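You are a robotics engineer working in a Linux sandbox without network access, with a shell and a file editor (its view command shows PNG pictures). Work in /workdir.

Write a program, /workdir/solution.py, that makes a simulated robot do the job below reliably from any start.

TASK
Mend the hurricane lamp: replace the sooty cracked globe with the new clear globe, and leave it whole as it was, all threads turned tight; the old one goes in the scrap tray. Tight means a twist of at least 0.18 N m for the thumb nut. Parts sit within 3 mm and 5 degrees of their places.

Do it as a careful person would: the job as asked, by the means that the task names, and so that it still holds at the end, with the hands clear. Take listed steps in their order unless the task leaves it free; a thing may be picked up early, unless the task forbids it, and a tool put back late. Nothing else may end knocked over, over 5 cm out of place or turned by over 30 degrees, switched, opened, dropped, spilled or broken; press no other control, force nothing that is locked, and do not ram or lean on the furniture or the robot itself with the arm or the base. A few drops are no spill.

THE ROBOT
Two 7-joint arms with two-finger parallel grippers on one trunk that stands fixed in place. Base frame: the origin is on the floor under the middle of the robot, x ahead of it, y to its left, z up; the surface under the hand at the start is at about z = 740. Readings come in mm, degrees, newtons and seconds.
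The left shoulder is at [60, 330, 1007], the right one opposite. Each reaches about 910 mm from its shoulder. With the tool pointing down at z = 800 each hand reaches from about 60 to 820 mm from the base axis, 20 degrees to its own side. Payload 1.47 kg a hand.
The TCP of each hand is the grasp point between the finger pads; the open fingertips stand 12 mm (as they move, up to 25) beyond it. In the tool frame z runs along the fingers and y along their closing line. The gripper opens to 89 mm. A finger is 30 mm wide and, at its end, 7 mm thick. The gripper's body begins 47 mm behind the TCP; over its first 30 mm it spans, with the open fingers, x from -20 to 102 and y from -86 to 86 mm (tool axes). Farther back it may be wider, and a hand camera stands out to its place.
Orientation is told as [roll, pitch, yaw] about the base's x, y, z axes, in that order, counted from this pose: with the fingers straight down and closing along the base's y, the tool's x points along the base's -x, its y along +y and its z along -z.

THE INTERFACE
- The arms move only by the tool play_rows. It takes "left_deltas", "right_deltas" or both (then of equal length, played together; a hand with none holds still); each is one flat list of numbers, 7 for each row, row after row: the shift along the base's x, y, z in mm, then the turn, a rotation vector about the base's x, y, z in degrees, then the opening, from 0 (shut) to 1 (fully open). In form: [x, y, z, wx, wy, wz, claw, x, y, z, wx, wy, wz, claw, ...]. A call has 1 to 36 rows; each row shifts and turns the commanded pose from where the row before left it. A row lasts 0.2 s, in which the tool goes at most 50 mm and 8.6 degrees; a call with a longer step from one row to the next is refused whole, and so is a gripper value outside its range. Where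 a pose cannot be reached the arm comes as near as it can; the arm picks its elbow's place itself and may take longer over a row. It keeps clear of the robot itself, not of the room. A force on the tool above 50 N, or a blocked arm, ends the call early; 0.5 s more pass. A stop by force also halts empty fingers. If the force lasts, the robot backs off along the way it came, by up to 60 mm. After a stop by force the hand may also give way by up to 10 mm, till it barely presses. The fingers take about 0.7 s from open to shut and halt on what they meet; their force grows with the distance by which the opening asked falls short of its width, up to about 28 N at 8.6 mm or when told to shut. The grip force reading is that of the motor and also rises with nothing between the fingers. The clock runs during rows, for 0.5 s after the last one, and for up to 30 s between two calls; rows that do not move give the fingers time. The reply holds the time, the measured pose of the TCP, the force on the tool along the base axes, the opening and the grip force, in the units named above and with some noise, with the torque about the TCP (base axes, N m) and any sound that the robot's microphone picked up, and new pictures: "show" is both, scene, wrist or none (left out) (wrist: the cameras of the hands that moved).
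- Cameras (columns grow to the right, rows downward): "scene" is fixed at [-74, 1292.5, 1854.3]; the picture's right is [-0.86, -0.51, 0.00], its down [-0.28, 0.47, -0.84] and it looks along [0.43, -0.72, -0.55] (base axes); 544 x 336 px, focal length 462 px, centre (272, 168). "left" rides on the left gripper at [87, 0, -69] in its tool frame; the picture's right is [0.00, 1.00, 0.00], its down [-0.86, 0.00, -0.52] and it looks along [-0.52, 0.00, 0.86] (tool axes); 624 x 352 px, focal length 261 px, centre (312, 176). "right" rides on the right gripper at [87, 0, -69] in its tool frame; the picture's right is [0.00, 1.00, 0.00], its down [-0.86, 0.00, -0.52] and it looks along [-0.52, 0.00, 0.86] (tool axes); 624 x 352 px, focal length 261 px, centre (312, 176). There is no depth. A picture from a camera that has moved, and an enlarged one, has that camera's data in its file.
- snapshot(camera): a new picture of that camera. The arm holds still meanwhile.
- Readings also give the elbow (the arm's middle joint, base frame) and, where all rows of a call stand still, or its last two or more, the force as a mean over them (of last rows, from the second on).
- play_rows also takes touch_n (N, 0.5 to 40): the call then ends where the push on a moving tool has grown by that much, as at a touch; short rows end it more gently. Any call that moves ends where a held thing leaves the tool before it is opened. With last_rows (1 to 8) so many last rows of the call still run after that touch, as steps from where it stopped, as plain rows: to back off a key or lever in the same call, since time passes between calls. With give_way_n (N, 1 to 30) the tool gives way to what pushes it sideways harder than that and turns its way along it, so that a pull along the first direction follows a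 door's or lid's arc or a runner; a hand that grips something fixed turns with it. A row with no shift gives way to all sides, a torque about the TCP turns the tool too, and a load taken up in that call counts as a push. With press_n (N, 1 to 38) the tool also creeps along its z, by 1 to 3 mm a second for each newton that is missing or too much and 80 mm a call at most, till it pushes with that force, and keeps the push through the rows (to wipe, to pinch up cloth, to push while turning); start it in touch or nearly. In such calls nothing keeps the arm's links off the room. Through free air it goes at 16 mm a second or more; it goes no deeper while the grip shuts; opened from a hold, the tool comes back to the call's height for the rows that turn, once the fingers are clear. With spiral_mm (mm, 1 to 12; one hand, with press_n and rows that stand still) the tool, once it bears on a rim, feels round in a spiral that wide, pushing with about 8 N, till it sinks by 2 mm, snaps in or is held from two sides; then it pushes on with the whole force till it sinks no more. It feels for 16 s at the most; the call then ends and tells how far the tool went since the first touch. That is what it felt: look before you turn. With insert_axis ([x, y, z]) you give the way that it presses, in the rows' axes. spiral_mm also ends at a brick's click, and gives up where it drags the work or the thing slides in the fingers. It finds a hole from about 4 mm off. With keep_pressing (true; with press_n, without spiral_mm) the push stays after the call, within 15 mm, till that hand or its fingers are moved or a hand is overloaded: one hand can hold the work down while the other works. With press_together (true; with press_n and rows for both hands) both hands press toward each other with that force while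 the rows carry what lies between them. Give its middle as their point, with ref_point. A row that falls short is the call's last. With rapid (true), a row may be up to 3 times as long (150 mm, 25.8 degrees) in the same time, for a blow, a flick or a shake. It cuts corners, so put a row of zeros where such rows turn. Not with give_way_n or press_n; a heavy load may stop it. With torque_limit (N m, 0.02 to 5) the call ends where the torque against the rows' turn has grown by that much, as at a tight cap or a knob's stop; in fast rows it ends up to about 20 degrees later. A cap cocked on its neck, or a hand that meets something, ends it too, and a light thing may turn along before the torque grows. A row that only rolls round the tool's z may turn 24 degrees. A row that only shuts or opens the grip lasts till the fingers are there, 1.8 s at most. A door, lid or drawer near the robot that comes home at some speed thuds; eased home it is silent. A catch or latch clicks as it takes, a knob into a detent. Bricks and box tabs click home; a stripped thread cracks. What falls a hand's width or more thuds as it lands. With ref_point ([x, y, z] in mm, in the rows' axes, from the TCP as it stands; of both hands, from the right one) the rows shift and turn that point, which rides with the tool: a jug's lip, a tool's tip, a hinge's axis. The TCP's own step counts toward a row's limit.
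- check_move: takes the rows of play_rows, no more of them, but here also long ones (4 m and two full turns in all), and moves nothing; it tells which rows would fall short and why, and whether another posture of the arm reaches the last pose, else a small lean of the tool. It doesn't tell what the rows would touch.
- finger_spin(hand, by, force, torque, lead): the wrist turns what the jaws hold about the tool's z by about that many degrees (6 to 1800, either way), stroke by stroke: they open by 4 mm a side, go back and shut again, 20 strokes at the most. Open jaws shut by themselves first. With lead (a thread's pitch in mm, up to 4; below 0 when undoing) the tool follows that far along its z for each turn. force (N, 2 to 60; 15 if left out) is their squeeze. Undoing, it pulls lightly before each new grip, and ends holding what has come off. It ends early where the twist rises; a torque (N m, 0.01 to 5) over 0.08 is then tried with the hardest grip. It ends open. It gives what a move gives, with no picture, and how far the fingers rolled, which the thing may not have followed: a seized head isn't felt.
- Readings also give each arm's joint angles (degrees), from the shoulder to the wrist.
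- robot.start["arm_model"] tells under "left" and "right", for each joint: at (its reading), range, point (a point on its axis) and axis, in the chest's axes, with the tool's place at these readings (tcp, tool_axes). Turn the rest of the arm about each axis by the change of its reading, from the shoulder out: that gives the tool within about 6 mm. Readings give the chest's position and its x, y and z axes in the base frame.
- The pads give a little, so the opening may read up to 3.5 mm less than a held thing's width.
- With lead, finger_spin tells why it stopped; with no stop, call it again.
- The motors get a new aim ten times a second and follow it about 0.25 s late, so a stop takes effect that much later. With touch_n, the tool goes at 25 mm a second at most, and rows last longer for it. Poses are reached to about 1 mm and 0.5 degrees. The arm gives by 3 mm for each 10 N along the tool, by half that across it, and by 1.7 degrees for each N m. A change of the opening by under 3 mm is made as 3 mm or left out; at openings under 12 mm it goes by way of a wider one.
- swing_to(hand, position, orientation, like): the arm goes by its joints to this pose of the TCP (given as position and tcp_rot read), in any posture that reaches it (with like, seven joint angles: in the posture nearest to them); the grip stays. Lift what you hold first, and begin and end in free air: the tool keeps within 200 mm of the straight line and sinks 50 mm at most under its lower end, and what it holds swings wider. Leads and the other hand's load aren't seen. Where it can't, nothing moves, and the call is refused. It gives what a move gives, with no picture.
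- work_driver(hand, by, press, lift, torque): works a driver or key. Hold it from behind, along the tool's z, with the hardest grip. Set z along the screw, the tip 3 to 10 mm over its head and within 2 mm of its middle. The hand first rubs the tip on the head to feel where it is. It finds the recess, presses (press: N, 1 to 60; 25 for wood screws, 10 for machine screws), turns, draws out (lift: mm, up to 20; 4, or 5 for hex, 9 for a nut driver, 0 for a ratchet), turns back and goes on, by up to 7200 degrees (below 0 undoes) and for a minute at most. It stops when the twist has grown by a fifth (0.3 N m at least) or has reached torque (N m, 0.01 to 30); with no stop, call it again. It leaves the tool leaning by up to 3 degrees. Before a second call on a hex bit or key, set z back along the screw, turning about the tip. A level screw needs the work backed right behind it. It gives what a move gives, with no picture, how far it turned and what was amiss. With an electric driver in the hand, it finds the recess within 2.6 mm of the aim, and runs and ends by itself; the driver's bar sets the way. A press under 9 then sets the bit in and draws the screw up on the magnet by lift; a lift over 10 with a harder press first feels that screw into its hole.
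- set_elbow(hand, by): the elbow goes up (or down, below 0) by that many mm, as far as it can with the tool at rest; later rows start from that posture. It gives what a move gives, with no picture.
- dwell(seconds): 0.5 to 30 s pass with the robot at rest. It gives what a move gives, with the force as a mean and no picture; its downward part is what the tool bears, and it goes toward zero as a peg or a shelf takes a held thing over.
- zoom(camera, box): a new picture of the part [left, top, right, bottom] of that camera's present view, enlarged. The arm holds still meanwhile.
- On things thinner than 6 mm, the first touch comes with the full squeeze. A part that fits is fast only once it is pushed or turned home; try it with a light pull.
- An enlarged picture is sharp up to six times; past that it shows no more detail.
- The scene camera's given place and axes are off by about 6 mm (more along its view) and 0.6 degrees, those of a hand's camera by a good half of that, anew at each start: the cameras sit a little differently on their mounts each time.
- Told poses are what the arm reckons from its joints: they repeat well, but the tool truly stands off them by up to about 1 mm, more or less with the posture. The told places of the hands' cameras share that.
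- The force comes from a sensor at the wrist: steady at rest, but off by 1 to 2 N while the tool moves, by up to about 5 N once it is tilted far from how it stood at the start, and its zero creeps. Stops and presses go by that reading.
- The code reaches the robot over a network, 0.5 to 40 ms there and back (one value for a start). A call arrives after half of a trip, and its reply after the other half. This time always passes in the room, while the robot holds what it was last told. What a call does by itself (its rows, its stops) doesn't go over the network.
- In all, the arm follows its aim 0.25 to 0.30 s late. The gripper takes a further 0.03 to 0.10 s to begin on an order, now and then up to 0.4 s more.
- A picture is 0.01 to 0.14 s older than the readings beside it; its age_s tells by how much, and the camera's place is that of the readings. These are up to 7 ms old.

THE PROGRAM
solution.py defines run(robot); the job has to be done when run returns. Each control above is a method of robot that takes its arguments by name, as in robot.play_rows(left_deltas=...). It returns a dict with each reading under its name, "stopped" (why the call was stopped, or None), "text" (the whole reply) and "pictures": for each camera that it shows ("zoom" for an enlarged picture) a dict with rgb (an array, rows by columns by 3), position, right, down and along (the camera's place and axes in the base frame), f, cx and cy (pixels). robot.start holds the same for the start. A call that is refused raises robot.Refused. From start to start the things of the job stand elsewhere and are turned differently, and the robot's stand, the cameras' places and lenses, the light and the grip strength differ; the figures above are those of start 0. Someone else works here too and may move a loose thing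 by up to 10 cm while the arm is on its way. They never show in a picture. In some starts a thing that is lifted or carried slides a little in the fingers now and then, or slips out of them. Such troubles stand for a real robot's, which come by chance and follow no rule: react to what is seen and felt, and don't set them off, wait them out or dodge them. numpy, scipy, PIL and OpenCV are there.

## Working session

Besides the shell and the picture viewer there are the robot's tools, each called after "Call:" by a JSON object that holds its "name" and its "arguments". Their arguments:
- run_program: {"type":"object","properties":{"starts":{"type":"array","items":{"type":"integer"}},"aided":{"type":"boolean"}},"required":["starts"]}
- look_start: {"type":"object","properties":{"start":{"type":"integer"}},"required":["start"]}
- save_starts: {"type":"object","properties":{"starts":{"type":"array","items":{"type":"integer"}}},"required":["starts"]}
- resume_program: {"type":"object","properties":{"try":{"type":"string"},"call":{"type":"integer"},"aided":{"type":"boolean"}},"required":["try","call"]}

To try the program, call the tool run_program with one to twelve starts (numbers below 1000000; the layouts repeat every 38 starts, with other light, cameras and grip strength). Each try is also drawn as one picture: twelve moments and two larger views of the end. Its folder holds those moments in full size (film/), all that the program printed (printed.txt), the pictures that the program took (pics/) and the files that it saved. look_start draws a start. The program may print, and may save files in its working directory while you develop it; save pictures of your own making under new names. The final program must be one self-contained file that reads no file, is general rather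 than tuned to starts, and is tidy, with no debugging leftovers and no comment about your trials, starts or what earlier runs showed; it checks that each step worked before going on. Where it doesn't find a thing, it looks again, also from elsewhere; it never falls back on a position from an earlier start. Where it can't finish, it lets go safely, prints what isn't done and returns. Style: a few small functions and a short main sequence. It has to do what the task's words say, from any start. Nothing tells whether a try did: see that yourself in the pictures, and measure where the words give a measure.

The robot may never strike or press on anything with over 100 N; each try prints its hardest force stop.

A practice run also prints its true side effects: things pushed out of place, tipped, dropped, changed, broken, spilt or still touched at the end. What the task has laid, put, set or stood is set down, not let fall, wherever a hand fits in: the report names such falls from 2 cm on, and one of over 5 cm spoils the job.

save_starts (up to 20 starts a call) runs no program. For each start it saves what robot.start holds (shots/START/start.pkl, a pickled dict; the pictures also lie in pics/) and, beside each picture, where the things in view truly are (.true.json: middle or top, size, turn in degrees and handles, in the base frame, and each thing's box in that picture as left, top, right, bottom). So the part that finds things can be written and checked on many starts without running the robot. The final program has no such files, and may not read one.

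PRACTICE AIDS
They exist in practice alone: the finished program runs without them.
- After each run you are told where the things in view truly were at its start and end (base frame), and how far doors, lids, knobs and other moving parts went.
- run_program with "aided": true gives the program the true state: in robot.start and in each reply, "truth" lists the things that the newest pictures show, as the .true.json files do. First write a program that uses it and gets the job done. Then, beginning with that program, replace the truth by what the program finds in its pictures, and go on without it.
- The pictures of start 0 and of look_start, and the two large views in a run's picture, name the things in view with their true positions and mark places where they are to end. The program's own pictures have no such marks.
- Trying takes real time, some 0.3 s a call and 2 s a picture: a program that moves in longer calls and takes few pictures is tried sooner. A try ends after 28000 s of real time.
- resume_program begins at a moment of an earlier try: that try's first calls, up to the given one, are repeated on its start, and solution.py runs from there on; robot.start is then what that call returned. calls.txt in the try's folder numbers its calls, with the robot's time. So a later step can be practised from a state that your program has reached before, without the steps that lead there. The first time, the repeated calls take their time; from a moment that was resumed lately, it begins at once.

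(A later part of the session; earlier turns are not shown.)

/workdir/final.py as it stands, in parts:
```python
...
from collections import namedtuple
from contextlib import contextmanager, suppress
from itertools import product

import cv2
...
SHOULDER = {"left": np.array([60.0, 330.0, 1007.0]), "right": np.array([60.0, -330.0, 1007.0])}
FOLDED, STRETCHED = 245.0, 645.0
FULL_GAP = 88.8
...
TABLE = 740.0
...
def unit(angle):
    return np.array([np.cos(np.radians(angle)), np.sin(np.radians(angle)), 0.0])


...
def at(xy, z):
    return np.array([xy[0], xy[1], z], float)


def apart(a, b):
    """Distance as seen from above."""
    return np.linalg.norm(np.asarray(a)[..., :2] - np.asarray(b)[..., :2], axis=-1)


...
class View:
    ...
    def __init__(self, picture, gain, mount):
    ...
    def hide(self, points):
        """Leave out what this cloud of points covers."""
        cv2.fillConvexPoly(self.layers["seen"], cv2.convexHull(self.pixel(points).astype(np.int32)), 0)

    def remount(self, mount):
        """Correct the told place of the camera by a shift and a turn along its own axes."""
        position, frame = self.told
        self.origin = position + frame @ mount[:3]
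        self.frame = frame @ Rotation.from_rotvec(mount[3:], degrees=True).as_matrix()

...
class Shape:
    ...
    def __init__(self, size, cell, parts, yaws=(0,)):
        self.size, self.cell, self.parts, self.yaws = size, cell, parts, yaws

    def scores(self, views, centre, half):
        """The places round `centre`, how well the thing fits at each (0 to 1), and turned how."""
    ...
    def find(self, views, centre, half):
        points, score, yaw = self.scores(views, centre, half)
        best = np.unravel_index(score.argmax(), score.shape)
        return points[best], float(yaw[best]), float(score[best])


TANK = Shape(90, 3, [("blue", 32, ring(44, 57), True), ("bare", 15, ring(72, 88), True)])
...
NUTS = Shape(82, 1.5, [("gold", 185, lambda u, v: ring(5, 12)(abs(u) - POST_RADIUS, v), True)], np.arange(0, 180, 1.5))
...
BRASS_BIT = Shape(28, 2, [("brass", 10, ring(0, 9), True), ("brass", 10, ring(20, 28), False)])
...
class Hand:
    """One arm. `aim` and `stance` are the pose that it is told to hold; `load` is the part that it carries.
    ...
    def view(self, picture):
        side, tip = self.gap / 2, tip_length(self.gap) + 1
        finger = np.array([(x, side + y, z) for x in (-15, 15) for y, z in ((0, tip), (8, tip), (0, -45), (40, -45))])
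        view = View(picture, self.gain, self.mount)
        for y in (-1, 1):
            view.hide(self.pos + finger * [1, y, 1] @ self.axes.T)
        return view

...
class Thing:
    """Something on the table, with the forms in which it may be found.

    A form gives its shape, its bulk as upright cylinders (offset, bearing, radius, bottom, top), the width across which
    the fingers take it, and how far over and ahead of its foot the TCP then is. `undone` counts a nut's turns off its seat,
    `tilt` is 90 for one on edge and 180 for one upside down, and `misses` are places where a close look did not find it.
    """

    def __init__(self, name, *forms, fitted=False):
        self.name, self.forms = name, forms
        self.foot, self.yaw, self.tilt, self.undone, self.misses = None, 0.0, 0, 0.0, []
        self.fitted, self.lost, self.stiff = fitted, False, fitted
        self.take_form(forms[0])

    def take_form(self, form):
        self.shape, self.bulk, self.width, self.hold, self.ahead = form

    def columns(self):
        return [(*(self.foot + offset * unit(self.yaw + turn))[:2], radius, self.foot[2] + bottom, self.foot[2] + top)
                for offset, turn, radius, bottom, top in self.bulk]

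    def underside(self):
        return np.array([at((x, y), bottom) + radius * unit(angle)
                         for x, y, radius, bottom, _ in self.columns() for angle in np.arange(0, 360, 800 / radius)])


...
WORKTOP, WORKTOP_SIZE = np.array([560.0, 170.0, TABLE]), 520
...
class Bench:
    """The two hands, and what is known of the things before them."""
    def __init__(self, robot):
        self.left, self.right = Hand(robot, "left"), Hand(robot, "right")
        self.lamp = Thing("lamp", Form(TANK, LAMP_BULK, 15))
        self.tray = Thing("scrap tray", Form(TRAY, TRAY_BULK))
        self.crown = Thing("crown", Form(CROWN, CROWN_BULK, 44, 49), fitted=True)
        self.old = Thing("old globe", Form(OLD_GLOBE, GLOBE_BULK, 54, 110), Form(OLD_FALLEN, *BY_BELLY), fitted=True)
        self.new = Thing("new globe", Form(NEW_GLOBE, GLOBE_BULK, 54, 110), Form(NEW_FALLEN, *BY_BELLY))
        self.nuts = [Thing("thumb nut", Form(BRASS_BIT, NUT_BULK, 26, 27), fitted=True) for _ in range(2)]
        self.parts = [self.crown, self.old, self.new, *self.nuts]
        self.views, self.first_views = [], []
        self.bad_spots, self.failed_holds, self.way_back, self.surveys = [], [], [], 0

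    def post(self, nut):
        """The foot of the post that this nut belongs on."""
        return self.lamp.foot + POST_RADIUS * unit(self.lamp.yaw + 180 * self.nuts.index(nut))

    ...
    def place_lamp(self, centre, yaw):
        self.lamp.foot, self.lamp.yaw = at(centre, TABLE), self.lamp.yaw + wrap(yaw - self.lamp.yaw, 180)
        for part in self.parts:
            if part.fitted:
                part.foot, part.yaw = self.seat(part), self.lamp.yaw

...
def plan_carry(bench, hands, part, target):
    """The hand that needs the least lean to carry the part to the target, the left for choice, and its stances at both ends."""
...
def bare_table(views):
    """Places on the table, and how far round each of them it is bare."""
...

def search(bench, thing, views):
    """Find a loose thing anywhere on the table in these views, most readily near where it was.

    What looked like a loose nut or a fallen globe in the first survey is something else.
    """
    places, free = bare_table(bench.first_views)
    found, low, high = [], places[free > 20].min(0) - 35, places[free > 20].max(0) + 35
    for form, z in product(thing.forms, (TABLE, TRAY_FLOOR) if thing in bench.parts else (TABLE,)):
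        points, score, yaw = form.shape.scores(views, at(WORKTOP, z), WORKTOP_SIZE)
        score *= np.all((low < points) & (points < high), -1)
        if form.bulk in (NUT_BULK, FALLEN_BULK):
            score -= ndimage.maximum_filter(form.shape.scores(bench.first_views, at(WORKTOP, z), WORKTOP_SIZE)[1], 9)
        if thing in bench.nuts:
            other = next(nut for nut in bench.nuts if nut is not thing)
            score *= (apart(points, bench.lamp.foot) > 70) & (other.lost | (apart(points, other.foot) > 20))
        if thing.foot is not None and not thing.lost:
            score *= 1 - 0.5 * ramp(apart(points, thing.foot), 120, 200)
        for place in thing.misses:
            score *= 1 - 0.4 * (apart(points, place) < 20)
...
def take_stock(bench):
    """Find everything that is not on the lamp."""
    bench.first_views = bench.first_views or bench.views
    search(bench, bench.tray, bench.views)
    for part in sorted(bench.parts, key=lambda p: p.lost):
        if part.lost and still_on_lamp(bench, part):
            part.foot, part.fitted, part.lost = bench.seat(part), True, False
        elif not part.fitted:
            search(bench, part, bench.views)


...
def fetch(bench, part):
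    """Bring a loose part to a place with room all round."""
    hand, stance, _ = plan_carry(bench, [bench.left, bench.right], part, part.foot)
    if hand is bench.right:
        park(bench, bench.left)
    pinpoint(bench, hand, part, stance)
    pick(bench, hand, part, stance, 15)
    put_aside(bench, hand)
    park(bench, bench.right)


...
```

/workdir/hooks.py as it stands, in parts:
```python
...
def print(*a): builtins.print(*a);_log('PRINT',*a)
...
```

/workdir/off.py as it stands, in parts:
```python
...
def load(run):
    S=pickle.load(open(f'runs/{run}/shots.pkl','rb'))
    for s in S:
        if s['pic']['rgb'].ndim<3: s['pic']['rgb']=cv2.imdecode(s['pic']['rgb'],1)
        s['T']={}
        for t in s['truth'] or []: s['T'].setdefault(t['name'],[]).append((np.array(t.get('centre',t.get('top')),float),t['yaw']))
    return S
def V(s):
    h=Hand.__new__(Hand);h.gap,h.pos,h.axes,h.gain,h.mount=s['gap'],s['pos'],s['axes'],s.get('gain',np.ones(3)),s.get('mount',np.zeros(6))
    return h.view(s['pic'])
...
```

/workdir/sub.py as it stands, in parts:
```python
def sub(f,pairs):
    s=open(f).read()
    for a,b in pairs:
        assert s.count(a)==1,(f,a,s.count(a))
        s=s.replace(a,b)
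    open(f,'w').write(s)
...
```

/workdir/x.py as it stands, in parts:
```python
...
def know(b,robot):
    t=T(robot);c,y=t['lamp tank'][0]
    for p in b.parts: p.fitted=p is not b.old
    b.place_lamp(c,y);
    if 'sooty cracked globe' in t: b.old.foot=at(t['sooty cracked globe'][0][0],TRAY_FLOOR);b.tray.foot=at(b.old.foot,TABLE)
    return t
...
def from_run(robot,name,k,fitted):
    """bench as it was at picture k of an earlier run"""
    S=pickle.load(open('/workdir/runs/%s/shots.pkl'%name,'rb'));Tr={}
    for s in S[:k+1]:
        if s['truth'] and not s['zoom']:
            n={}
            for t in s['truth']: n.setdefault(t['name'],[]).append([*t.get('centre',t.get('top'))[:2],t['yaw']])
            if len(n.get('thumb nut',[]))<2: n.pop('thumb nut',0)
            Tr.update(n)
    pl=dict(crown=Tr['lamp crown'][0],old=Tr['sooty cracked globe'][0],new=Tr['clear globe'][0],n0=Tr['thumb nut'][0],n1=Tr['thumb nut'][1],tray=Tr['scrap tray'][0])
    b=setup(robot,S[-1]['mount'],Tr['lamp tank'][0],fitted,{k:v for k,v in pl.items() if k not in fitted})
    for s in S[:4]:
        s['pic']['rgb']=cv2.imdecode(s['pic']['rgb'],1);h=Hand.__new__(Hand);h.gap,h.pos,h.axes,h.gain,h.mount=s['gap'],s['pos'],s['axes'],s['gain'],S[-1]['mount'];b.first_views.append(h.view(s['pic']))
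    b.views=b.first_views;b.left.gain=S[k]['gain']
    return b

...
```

View /workdir/v1023.png

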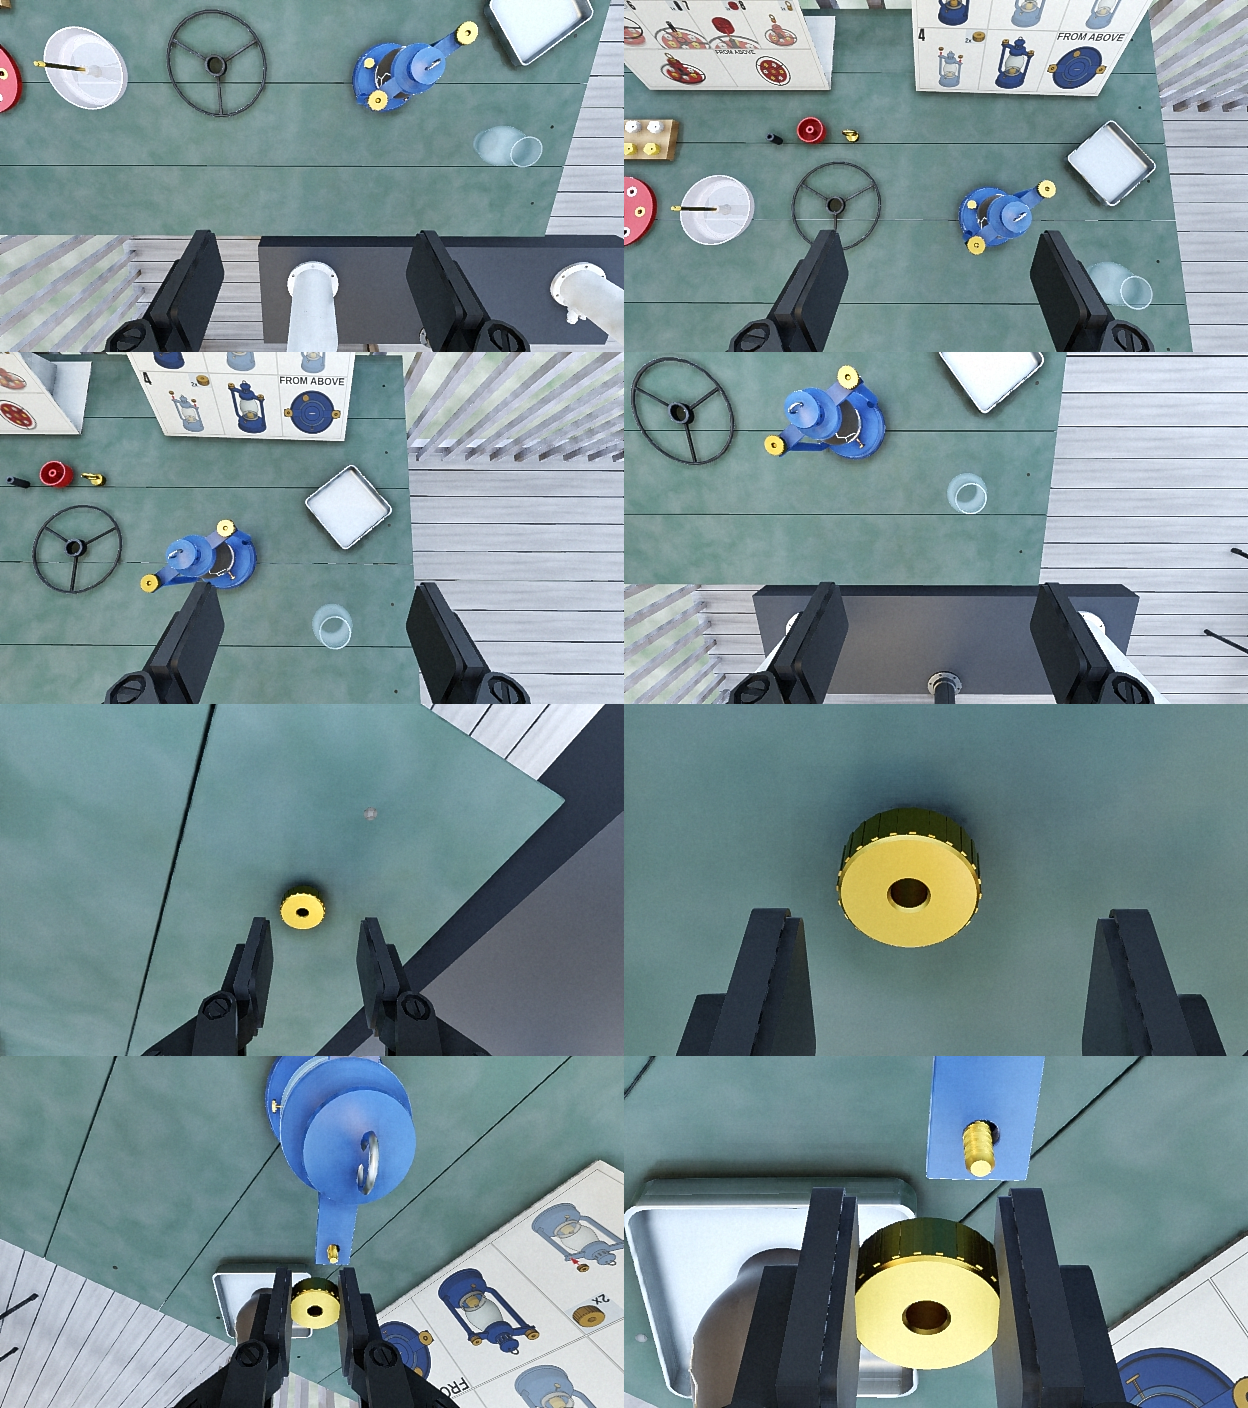

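```bash
cd /workdir; cat off.py; cat mk.sh; cat hooks.py 2>/dev/null | head -70; ls runs | wc -l; ls runs/*/shots.pkl | wc -l; cat sub.py
```

```text
import pickle,glob,sys,time
exec(open('p0.py').read()+open('p1.py').read()+open('p2.py').read()+open('p3.py').read())
from sv import view
def load(run):
    S=pickle.load(open(f'runs/{run}/shots.pkl','rb'))
    for s in S:
        if s['pic']['rgb'].ndim<3: s['pic']['rgb']=cv2.imdecode(s['pic']['rgb'],1)
        s['T']={}
        for t in s['truth'] or []: s['T'].setdefault(t['name'],[]).append((np.array(t.get('centre',t.get('top')),float),t['yaw']))
    return S
def V(s):
    h=Hand.__new__(Hand);h.gap,h.pos,h.axes,h.gain,h.mount=s['gap'],s['pos'],s['axes'],s.get('gain',np.ones(3)),s.get('mount',np.zeros(6))
    return h.view(s['pic'])
if __name__=='__main__':
    ims=[]
    for a in sys.argv[3:]:
        if 'start' in a: S=load(a);r=a
        else: ims.append((S[int(a)]['pic']['rgb'],r[4:]+' '+a+' '+S[int(a)]['tag']))
    view(ims,cols=int(sys.argv[1]),sc=float(sys.argv[2]))
#!/bin/bash
cd /workdir; cat p0.py p1.py p2.py p3.py > final.py; cat final.py hooks.py $1 > solution.py; python -m pyflakes final.py 2>/dev/null; python -c "import ast;ast.parse(open('solution.py').read())"; wc -l final.py

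# ---- dev hooks
import pickle, traceback, builtins, functools
_LOG=open('log.txt','w');_SH=[];_ST={'t':0,'depth':0,'truth':None,'where':[]}
def _f(x):
    if isinstance(x,np.ndarray): return str(np.round(x,2).tolist()) if x.size<=9 else 'arr'
    if isinstance(x,(float,np.floating)): return '%.3g'%x if abs(x)<10 else '%.1f'%x
    if isinstance(x,(tuple,list)): return '('+','.join(_f(y) for y in x)+')' if len(x)<=30 else '..'
    if isinstance(x,Thing): return x.name
    if isinstance(x,Hand): return x.side[0].upper()
    if isinstance(x,Shape): return next(k for k,v in globals().items() if v is x)
    if isinstance(x,(View,Bench)): return '_'
    return getattr(x,'__name__',str(x))
def _log(*a): builtins.print('%6.1f'%_ST['t'],' '*_ST['depth'],*a,file=_LOG,flush=True)
def print(*a): builtins.print(*a);_log('PRINT',*a)
def _wrap(f,enter=False,state=False):
    @functools.wraps(f)
    def g(*a,**k):
        nm=f.__name__;ar=' '.join(s for s in map(_f,a) if s not in('_','(_)'))
        if enter: _log('>',nm,ar);_ST['depth']+=1;_ST['where'].append(nm)
        try: r=f(*a,**k)
        except Setback as e:
            if not enter: _log('!',nm,ar,e)
            raise
        finally:
            if enter: _ST['depth']-=1;_ST['where'].pop()
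        if not enter:
            h=a[0]
            _log(nm,ar,'->',_f(r),*(['pos',_f(h.pos),'F',_f(h.force),'tw',_f(h.twist),'gap',h.gap,'J',_ST.get(h.side)] if state else []))
        return r
    return g
for _n in 'survey calibrate take_stock search measure_lamp pinpoint pick set_down put_aside remove_nut remove_crown scrap_old_globe fit_new_globe seat_globe fit_crown start_nut loosen_nuts run_down free_lamp tighten_nut finish stand_clear sight_tray fetch tip_nut lay_nut_flat edge_stance tap_home stand_up push_clear'.split():
    if _n in globals(): globals()[_n]=_wrap(globals()[_n],True)
for _n in 'fit_circle stud_tip free_spot plan_carry still_on_lamp holds_fast plan_push fallen_grip'.split():
    if _n in globals(): globals()[_n]=_wrap(globals()[_n])
Shape.find=_wrap(Shape.find);Bench.place_lamp=_wrap(Bench.place_lamp)
for _n in 'lower grasp settle roll creep'.split(): setattr(Hand,_n,_wrap(getattr(Hand,_n),state=True))
_play=Hand.play
def _p(self,rows,point,stance,**k):
    try: return _play(self,rows,point,stance,**k)
    except Setback as e: _log('! play call',_ST.get('n'),self.side,e,'to',_f(point),_f(stance),'pos',_f(self.pos),'F',_f(self.force),'gap',self.gap,'J',_ST.get(self.side));raise
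Hand.play=_p
_call=Hand.call
def _c(self,control,**k):
    r=_call(self,control,**k)
    _ST['n']=_ST.get('n',0)+1
    if 'time_s' in r: _ST['t']=r['time_s']
    if self.side+'_joint angles' in r: _ST[self.side]=[round(x) for x in r[self.side+'_joint angles']]
    if r.get('stopped') and 'asked' not in r['stopped'] or 'heard' in r['text']: _log('STOP call',_ST['n'],r.get('stopped'),[l for l in r['text'].split('\n') if 'heard' in l],_f(np.array(r[self.side+'_position'])))
    if control in('snapshot','zoom'):
        p=dict(list(r['pictures'].values())[0]);p['rgb']=cv2.imencode('.png',p['rgb'])[1]
        _SH.append(dict(tag='/'.join(_ST['where']),pic=p,truth=r.get('truth'),pos=self.pos,axes=self.axes,gap=float(self.gap),gain=self.gain,mount=self.mount,side=self.side,zoom=control=='zoom',call=_ST['n']))
        tr=' '.join('%s%s%s'%(t['name'].split()[-1 if 'globe' not in t['name'] else 0][:5],[round(x) for x in t.get('centre')]+[round(t['yaw'])],'T%d'%t['tilt'] if t.get('tilt') else '') for t in r.get('truth') or [] if 'centre' in t and any(w in t['name'] for w in('lamp','globe','nut','scrap'))) if control=='snapshot' else ''
        _log('PIC',len(_SH)-1,'call',_ST['n'],control,tr.replace(', ',','))
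    return r
Hand.call=_c
_run=run
def run(robot):
    try: _run(robot)
    except Exception: _log(traceback.format_exc());raise
    finally: pickle.dump(_SH,open('shots.pkl','wb'))
221
186
def sub(f,pairs):
    s=open(f).read()
    for a,b in pairs:
        assert s.count(a)==1,(f,a,s.count(a))
        s=s.replace(a,b)
    open(f,'w').write(s)
def fn(f,name,new):
    import re
    s=open(f).read()
    m=re.search(r'^def %s\(.*?(?=^\n\n(?:def |class |# -|[A-Z_]+ =)|\Z)'%name,s,re.S|re.M)
    assert m,name
    open(f,'w').write(s[:m.start()]+new.lstrip('\n')+s[m.end():])
```

```bash
cd /workdir; python - <<'E'
from sub import *
sub('p3.py',[
('''def search(bench, thing, views):
    """Find a loose thing anywhere on the table in these views, most readily near where it was.
''','''def past_lamp(bench):
    """The views of the survey without what the lamp covers: its brass would be taken for a nut on the table behind it."""
    views, circle = deepcopy(bench.views), [unit(angle) for angle in range(0, 360, 30)]
    columns = [column for thing in (bench.lamp, *bench.parts) if thing is bench.lamp or thing.fitted for column in thing.columns()]
    for view, (x, y, radius, *levels) in product(views, columns):
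        view.hide(np.array([(x, y, z) + (radius + 5) * way for way in circle for z in levels]))
    return views


def search(bench, thing, views):
    """Find a loose thing anywhere within reach in these views, most readily near where it was.
'''),
('''        score *= np.all((low < points) & (points < high), -1)
''','''        score *= np.all((low < points) & (points < high), -1) & (np.minimum(*(apart(points, s) for s in SHOULDER.values())) < REACH)
'''),
('''    bench.first_views = bench.first_views or bench.views
''','''    table_views = past_lamp(bench)
    bench.first_views = bench.first_views or table_views
'''),
('''            search(bench, part, bench.views)
''','''            search(bench, part, table_views if part in bench.nuts else bench.views)
'''),
('''    hand, stance, _ = plan_carry(bench, [bench.left, bench.right], part, part.foot)
''','''    try:
        hand, stance, _ = plan_carry(bench, [bench.left, bench.right], part, part.foot)
    except Setback:
        part.misses.append(part.foot)
        raise
'''),
('`misses` are places where a close look did not find it.','`misses` are places where it could not be had.'),
])
sub('p0.py',[('from contextlib import contextmanager, suppress\n','from contextlib import contextmanager, suppress\nfrom copy import deepcopy\n'),
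('FOLDED, STRETCHED = 245.0, 645.0','FOLDED, STRETCHED, REACH = 245.0, 645.0, 860.0')])
E
./mk.sh; cp final.py final_new.py; cat p0_v7.py p1_v7.py p2_v7.py p3_v7.py > solution.py; md5sum solution.py; awk '{ if (length($0)>132) print FILENAME": "FNR": "length($0) }' final.py
cat > nsv.py <<'E'
from off import *
import os
def surveys(S):
    i=0
    while i<len(S)-3:
        if all(s['tag'].endswith('survey') for s in S[i:i+4]): yield i;i+=4
        else: i+=1
def truth(S,i):
    T={}
    for s in S[i:i+4]:
        for k,v in s['T'].items():
            for c,y in v:
                if all(np.linalg.norm(c-c2)>8 for c2,_ in T.get(k,[])): T.setdefault(k,[]).append((c,y))
    return T
def bench(S,i,mount):
    b=Bench.__new__(Bench);T=truth(S,i)
    class R: pass
    H=Hand.__init__;Hand.__init__=lambda *a:None;b.__init__(None);Hand.__init__=H
    b.views=[V(s) for s in S[i:i+4]]
    for v in b.views: v.remount(mount)
    c,y=T['lamp tank'][0]
    on=lambda k:any(p[2]>820 and apart(p,c)<15 for p,_ in T.get(k,[]))
    b.crown.fitted,b.old.fitted,b.new.fitted=on('lamp crown'),on('sooty cracked globe'),on('clear globe')
    b.lamp.yaw=y;b.lamp.foot=at(c,TABLE)
    for n in b.nuts: n.fitted=any(p[2]>900 and apart(p,b.post(n))<10 for p,_ in T.get('thumb nut',[]))
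    b.place_lamp(c,y)
    return b,[p for p,_ in T.get('thumb nut',[]) if p[2]<770 and p[2]>735]
runs=sorted(os.path.basename(os.path.dirname(p)) for p in glob.glob('runs/*/shots.pkl'))[int(sys.argv[1])::2]
for r in runs:
    try:
        S=load(r);I=list(surveys(S))
        if len(I)<2 or I[0]!=0 or not S[0]['T']: continue
        m=S[-1]['mount'] if S[-1]['side']=='left' else [s for s in S if s['side']=='left'][-1]['mount']
        b0,l0=bench(S,0,m)
        if l0: continue
        sc=lambda vs:BRASS_BIT.scores(vs,at(WORKTOP,TABLE),WORKTOP_SIZE)
        pts,o0,_=sc(b0.views);n0=sc(past_lamp(b0))[1]
        places,free=bare_table(b0.views);low,high=places[free>20].min(0)-35,places[free>20].max(0)+35
        box=np.all((low<pts)&(pts<high),-1);reach=np.minimum(*(apart(pts,s) for s in SHOULDER.values()))<REACH
        for i in I[1:]:
            b,l=bench(S,i,m)
            if not l: continue
            out=[]
            for s,f,mask in((sc(b.views)[1],o0,box),(sc(past_lamp(b))[1],n0,box&reach)):
                d=(s*mask-ndimage.maximum_filter(f,9))*(apart(pts,b.lamp.foot)>70)
                far=np.all([apart(pts,p)>25 for p in l],0);j=np.unravel_index((d*far).argmax(),d.shape)
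                out.append('true %s false %.2f @%s'%(' '.join('%.2f'%d[apart(pts,p)<12].max() for p in l),d[j],pts[j][:2].astype(int).tolist()))
            print(r,i,' | '.join(out),flush=True)
    except Exception as e: print(r,'ERR',repr(e),flush=True)
E
(OMP_NUM_THREADS=1 timeout 550 python nsv.py 0 > n0.txt & OMP_NUM_THREADS=1 timeout 550 python nsv.py 1 > n1.txt; wait); cat n0.txt n1.txt | wc -l; cat n0.txt n1.txt | sort | tail -70
```

```text
1476 final.py
31ad25fcce5c5f0b50249718faecc215  solution.py
123
034_start81 43 true 1.00 0.94 false 0.16 @[472, 316] | true 1.00 0.94 false 0.16 @[472, 316]
034_start81 47 true 0.94 1.00 false 0.31 @[1044, 26] | true 0.94 1.00 false 0.13 @[480, 318]
034_start81 51 true 1.00 0.92 false 0.17 @[472, 316] | true 1.00 0.92 false 0.17 @[472, 316]
034_start81 55 true 0.99 0.97 false 0.22 @[1042, 14] | true 0.99 0.97 false 0.16 @[472, 316]
036_start112 47 true 0.99 0.99 false 0.35 @[996, 174] | true 0.99 0.99 false 0.05 @[234, 142]
036_start41 52 true 0.91 0.93 false 0.42 @[868, -6] | true 0.91 0.93 false 0.31 @[874, 60]
036_start76 23 true 0.97 false 0.47 @[982, 40] | true 0.97 false 0.08 @[526, 96]
036_start76 58 true 0.96 false 0.53 @[982, 88] | true 0.96 false 0.12 @[446, 242]
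036_start81 19 true 0.78 false 0.43 @[564, 282] | true 0.99 false 0.12 @[728, 142]
036_start81 48 true 1.00 0.77 false 0.16 @[730, 276] | true 1.00 0.99 false 0.09 @[438, 276]
036_start81 52 true 1.00 0.78 false 0.11 @[430, 274] | true 1.00 0.99 false 0.11 @[430, 274]
036_start81 63 true 1.00 1.00 false 0.15 @[518, -32] | true 1.00 1.00 false 0.15 @[518, -32]
038_start91 25 true 0.97 0.81 false 0.19 @[710, 94] | true 0.97 0.81 false 0.04 @[824, 544]
038_start91 31 true 0.91 0.97 false 0.25 @[722, 306] | true 0.91 0.97 false 0.05 @[512, 372]
038_start91 37 true 0.95 0.87 false 0.07 @[1052, 338] | true 0.95 0.87 false 0.03 @[522, 362]
038_start92 41 true 0.99 0.99 false 0.08 @[520, 314] | true 0.99 0.99 false 0.04 @[728, -100]
038_start92 50 true 0.99 0.96 false 0.15 @[1040, -24] | true 0.99 0.96 false 0.14 @[518, 266]
038_start92 69 true 0.86 false 0.07 @[630, -2] | true 0.96 false 0.04 @[734, -68]
038_start94 51 true 1.00 1.00 false 0.59 @[1052, 142] | true 1.00 1.00 false 0.26 @[618, 64]
038_start98 38 true 1.00 1.00 false 0.08 @[640, -44] | true 1.00 1.00 false 0.04 @[326, 142]
040_start114 29 true 0.83 0.98 false 0.46 @[982, 38] | true 0.98 0.98 false 0.16 @[228, 142]
040_start115 35 true 0.97 0.89 false 0.46 @[996, 42] | true 0.97 0.89 false 0.08 @[228, 148]
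040_start117 51 true 0.99 0.98 false 0.37 @[874, -4] | true 0.99 0.98 false 0.33 @[876, 62]
040_start119 26 true 1.00 1.00 false 0.17 @[742, 196] | true 1.00 1.00 false 0.04 @[514, 42]
040_start119 31 true 1.00 1.00 false 0.23 @[742, 282] | true 1.00 1.00 false 0.03 @[586, 104]
040_start121 27 true 1.00 1.00 false 0.37 @[956, 126] | true 1.00 1.00 false 0.36 @[874, 54]
040_start121 32 true 1.00 0.99 false 0.50 @[868, 38] | true 1.00 0.99 false 0.50 @[868, 38]
040_start121 36 true 1.00 1.00 false 0.16 @[956, 142] | true 1.00 1.00 false 0.04 @[796, -258]
040_start121 41 true 1.00 1.00 false 0.36 @[956, 134] | true 1.00 1.00 false 0.21 @[874, 56]
040_start121 45 true 0.98 0.99 false 0.50 @[868, 38] | true 0.98 0.99 false 0.50 @[868, 38]
040_start121 49 true 1.00 1.00 false 0.37 @[956, 134] | true 1.00 1.00 false 0.22 @[874, 56]
049_start125 100 true 0.70 false 0.42 @[718, 186] | true 0.70 false 0.27 @[724, 200]
049_start125 108 true 0.75 false 0.39 @[722, 90] | true 0.75 false 0.24 @[662, 38]
049_start125 88 true 0.65 0.92 false 0.06 @[1054, 12] | true 0.65 0.92 false 0.21 @[660, 40]
049_start127 34 true 1.00 1.00 false 0.34 @[1016, 170] | true 1.00 1.00 false 0.27 @[616, 58]
049_start129 48 true 0.99 0.67 false 0.68 @[1058, 104] | true 0.99 0.67 false 0.03 @[750, -44]
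049_start131 21 true 0.93 0.91 false 0.48 @[992, 152] | true 0.93 0.91 false 0.25 @[818, 228]
049_start131 28 true 0.98 0.94 false 0.59 @[992, 202] | true 0.98 0.94 false 0.28 @[800, 286]
049_start134 42 true 0.95 0.99 false 0.59 @[1004, 98] | true 0.95 0.99 false 0.16 @[512, 292]
059_start138 38 true 0.97 0.96 false 0.23 @[678, 394] | true 0.97 0.96 false 0.04 @[872, 546]
059_start139 46 true 0.98 0.99 false 0.46 @[1004, 286] | true 0.98 0.99 false 0.24 @[472, 50]
059_start144 40 true 0.99 0.99 false 0.50 @[1036, 160] | true 0.99 0.99 false 0.04 @[698, 350]
060_start151 46 true 1.00 false 0.47 @[768, 152] | true 1.00 false 0.27 @[778, 272]
060_start152 27 true 1.00 1.00 false 0.42 @[982, 38] | true 1.00 1.00 false 0.13 @[510, 252]
060_start153 23 true 0.97 0.82 false 0.43 @[1004, 42] | true 0.97 0.82 false 0.03 @[460, 196]
060_start153 34 true 0.95 0.96 false 0.66 @[1002, 92] | true 0.95 0.96 false 0.15 @[548, 320]
060_start154 32 true 0.96 0.88 false 0.37 @[912, 182] | true 0.96 0.88 false 0.31 @[830, 36]
060_start154 45 true 0.90 0.97 false 0.43 @[826, 90] | true 0.90 0.97 false 0.43 @[826, 90]
060_start154 49 true 0.97 0.97 false 0.16 @[910, 84] | true 0.97 0.97 false 0.06 @[890, -106]
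060_start154 53 true 0.97 0.94 false 0.36 @[908, 76] | true 0.97 0.94 false 0.33 @[908, 188]
060_start154 57 true 0.91 0.95 false 0.43 @[824, 90] | true 0.91 0.95 false 0.43 @[824, 90]
060_start154 61 true 0.96 0.87 false 0.37 @[906, 76] | true 0.96 0.87 false 0.31 @[908, 188]
060_start154 65 true 0.95 0.97 false 0.15 @[908, 82] | true 0.95 0.97 false 0.07 @[908, 192]
060_start154 69 true 0.85 0.96 false 0.44 @[824, 88] | true 0.85 0.96 false 0.44 @[824, 88]
060_start155 46 true 0.98 0.99 false 0.38 @[952, 138] | true 0.98 0.99 false 0.33 @[874, 62]
060_start156 35 true 0.99 1.00 false 0.41 @[1034, 50] | true 0.99 1.00 false 0.27 @[586, 30]
060_start160 31 true 0.99 0.99 false 0.44 @[1046, 12] | true 0.99 0.99 false 0.29 @[470, -142]
061_start159 42 true 0.88 0.93 false 0.39 @[950, 10] | true 0.88 0.93 false 0.31 @[872, 50]
061_start167 32 true 0.95 0.58 false 0.61 @[1054, 100] | true 0.95 0.58 false 0.04 @[416, 188]
062_start171 39 true 0.70 0.98 false 0.16 @[680, -56] | true 0.70 0.98 false 0.28 @[590, -92]
062_start171 48 true 0.98 0.70 false 0.63 @[1046, -12] | true 0.98 0.70 false 0.02 @[672, 50]
062_start171 57 true 0.61 0.98 false 0.03 @[698, -276] | true 0.61 0.98 false 0.03 @[698, -276]
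062_start174 34 true 1.00 1.00 false 0.07 @[644, -42] | true 1.00 1.00 false 0.03 @[872, 390]
062_start181 21 true 1.00 false 0.41 @[1048, 298] | true 1.00 false 0.14 @[586, 80]
063_start182 29 true 0.98 0.91 false 0.53 @[1030, 162] | true 0.98 0.91 false 0.04 @[728, -26]
063_start183 19 true 0.99 false 0.40 @[632, -82] | true 1.00 false 0.27 @[630, -80]
063_start186 47 true 0.99 false 0.39 @[872, 238] | true 0.99 false 0.39 @[872, 238]
063_start189 44 true 0.89 0.99 false 0.16 @[708, 470] | true 0.89 0.99 false 0.27 @[774, 274]
063_start191 45 true 0.99 false 0.44 @[1000, 42] | true 0.99 false 0.06 @[228, 146]
063_start192 53 true 0.98 false 0.42 @[658, 154] | true 0.98 false 0.34 @[826, 104]
```

```bash
cd /workdir; cat n0.txt n1.txt | sort | python -c "
import sys,re
R=[]
for l in sys.stdin:
    if 'ERR' in l: print(l.strip());continue
    m=[(min(map(float,t.split())),float(f)) for t,f in re.findall(r'true ([-\d. ]+) false ([-\d.]+)',l)]
    R.append((m[1][0]-m[1][1],m[0][0]-m[0][1],l.strip()))
R.sort()
for r in R[:8]: print(r[2])
import numpy as np
print(len(R),'margin<0.15 old',sum(r[1]<0.15 for r in R),'new',sum(r[0]<0.15 for r in R))
"
cat >> d1023.py <<'E'
if 'past_lamp' in globals():
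    def bench(vs,on):
        b=Bench.__new__(Bench);Hand.__init__=lambda *a:None;b.__init__(None);b.views=vs
        for n,f in zip(b.nuts,on): n.fitted=f
        b.lamp.yaw=124;b.place_lamp((548,193),124);return b
    b=bench(F,(1,1));c,_,_=TANK.find(F,WORKTOP,WORKTOP_SIZE);c,y,_=NUTS.find(F,c,15);b.place_lamp(c,y);print(c,y)
    m0=ndimage.maximum_filter(BRASS_BIT.scores(past_lamp(b),at(WORKTOP,TABLE),WORKTOP_SIZE)[1],9)
    reach=np.minimum(*(apart(pts,s) for s in SHOULDER.values()))<REACH
    for ks in ([708,710,712,714],[726,728,730,732],[743,745,747,749],[762,764,766,768],[779,781,783,785]):
        s=BRASS_BIT.scores(past_lamp(bench(views(ks),(0,1))),at(WORKTOP,TABLE),WORKTOP_SIZE)[1];d=s*reach-m0
        pk=(d==ndimage.maximum_filter(d,15))&(d>0.15)
        print('NEW',ks[0],'net',d[near].max().round(2),[(pts[tuple(i)][:2].round().tolist(),round(float(d[tuple(i)]),2)) for i in np.argwhere(pk)][:6])
E
OMP_NUM_THREADS=1 python d1023.py final_new.py | grep -v '^7'
```

```text
026_start45 ERR KeyError('lamp tank')
034_start41 116 true 0.89 0.84 false 0.60 @[874, 44] | true 0.89 0.84 false 0.54 @[870, 44]
060_start154 69 true 0.85 0.96 false 0.44 @[824, 88] | true 0.85 0.96 false 0.44 @[824, 88]
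062_start171 39 true 0.70 0.98 false 0.16 @[680, -56] | true 0.70 0.98 false 0.28 @[590, -92]
034_start41 78 true 0.90 0.89 false 0.56 @[876, 44] | true 0.90 0.89 false 0.47 @[870, 44]
049_start125 100 true 0.70 false 0.42 @[718, 186] | true 0.70 false 0.27 @[724, 200]
034_start41 48 true 0.90 0.89 false 0.56 @[876, 44] | true 0.90 0.89 false 0.45 @[870, 44]
034_start41 149 true 0.90 0.91 false 0.51 @[874, 42] | true 0.90 0.91 false 0.46 @[870, 42]
049_start125 88 true 0.65 0.92 false 0.06 @[1054, 12] | true 0.65 0.92 false 0.21 @[660, 40]
122 margin<0.15 old 3 new 0
first 0.45346746
[537.5 186.5 740. ] 127.5
NEW 708 net 0.95 [([496.0, 346.0], 0.95)]
NEW 726 net 0.79 [([496.0, 344.0], 0.79)]
NEW 743 net 0.87 [([498.0, 344.0], 0.87), ([508.0, 274.0], 0.28)]
NEW 762 net 0.86 [([496.0, 346.0], 0.86)]
NEW 779 net 0.68 [([498.0, 348.0], 0.68)]
```

```bash
cd /workdir; ./mk.sh
```

```text
1476 final.py
```

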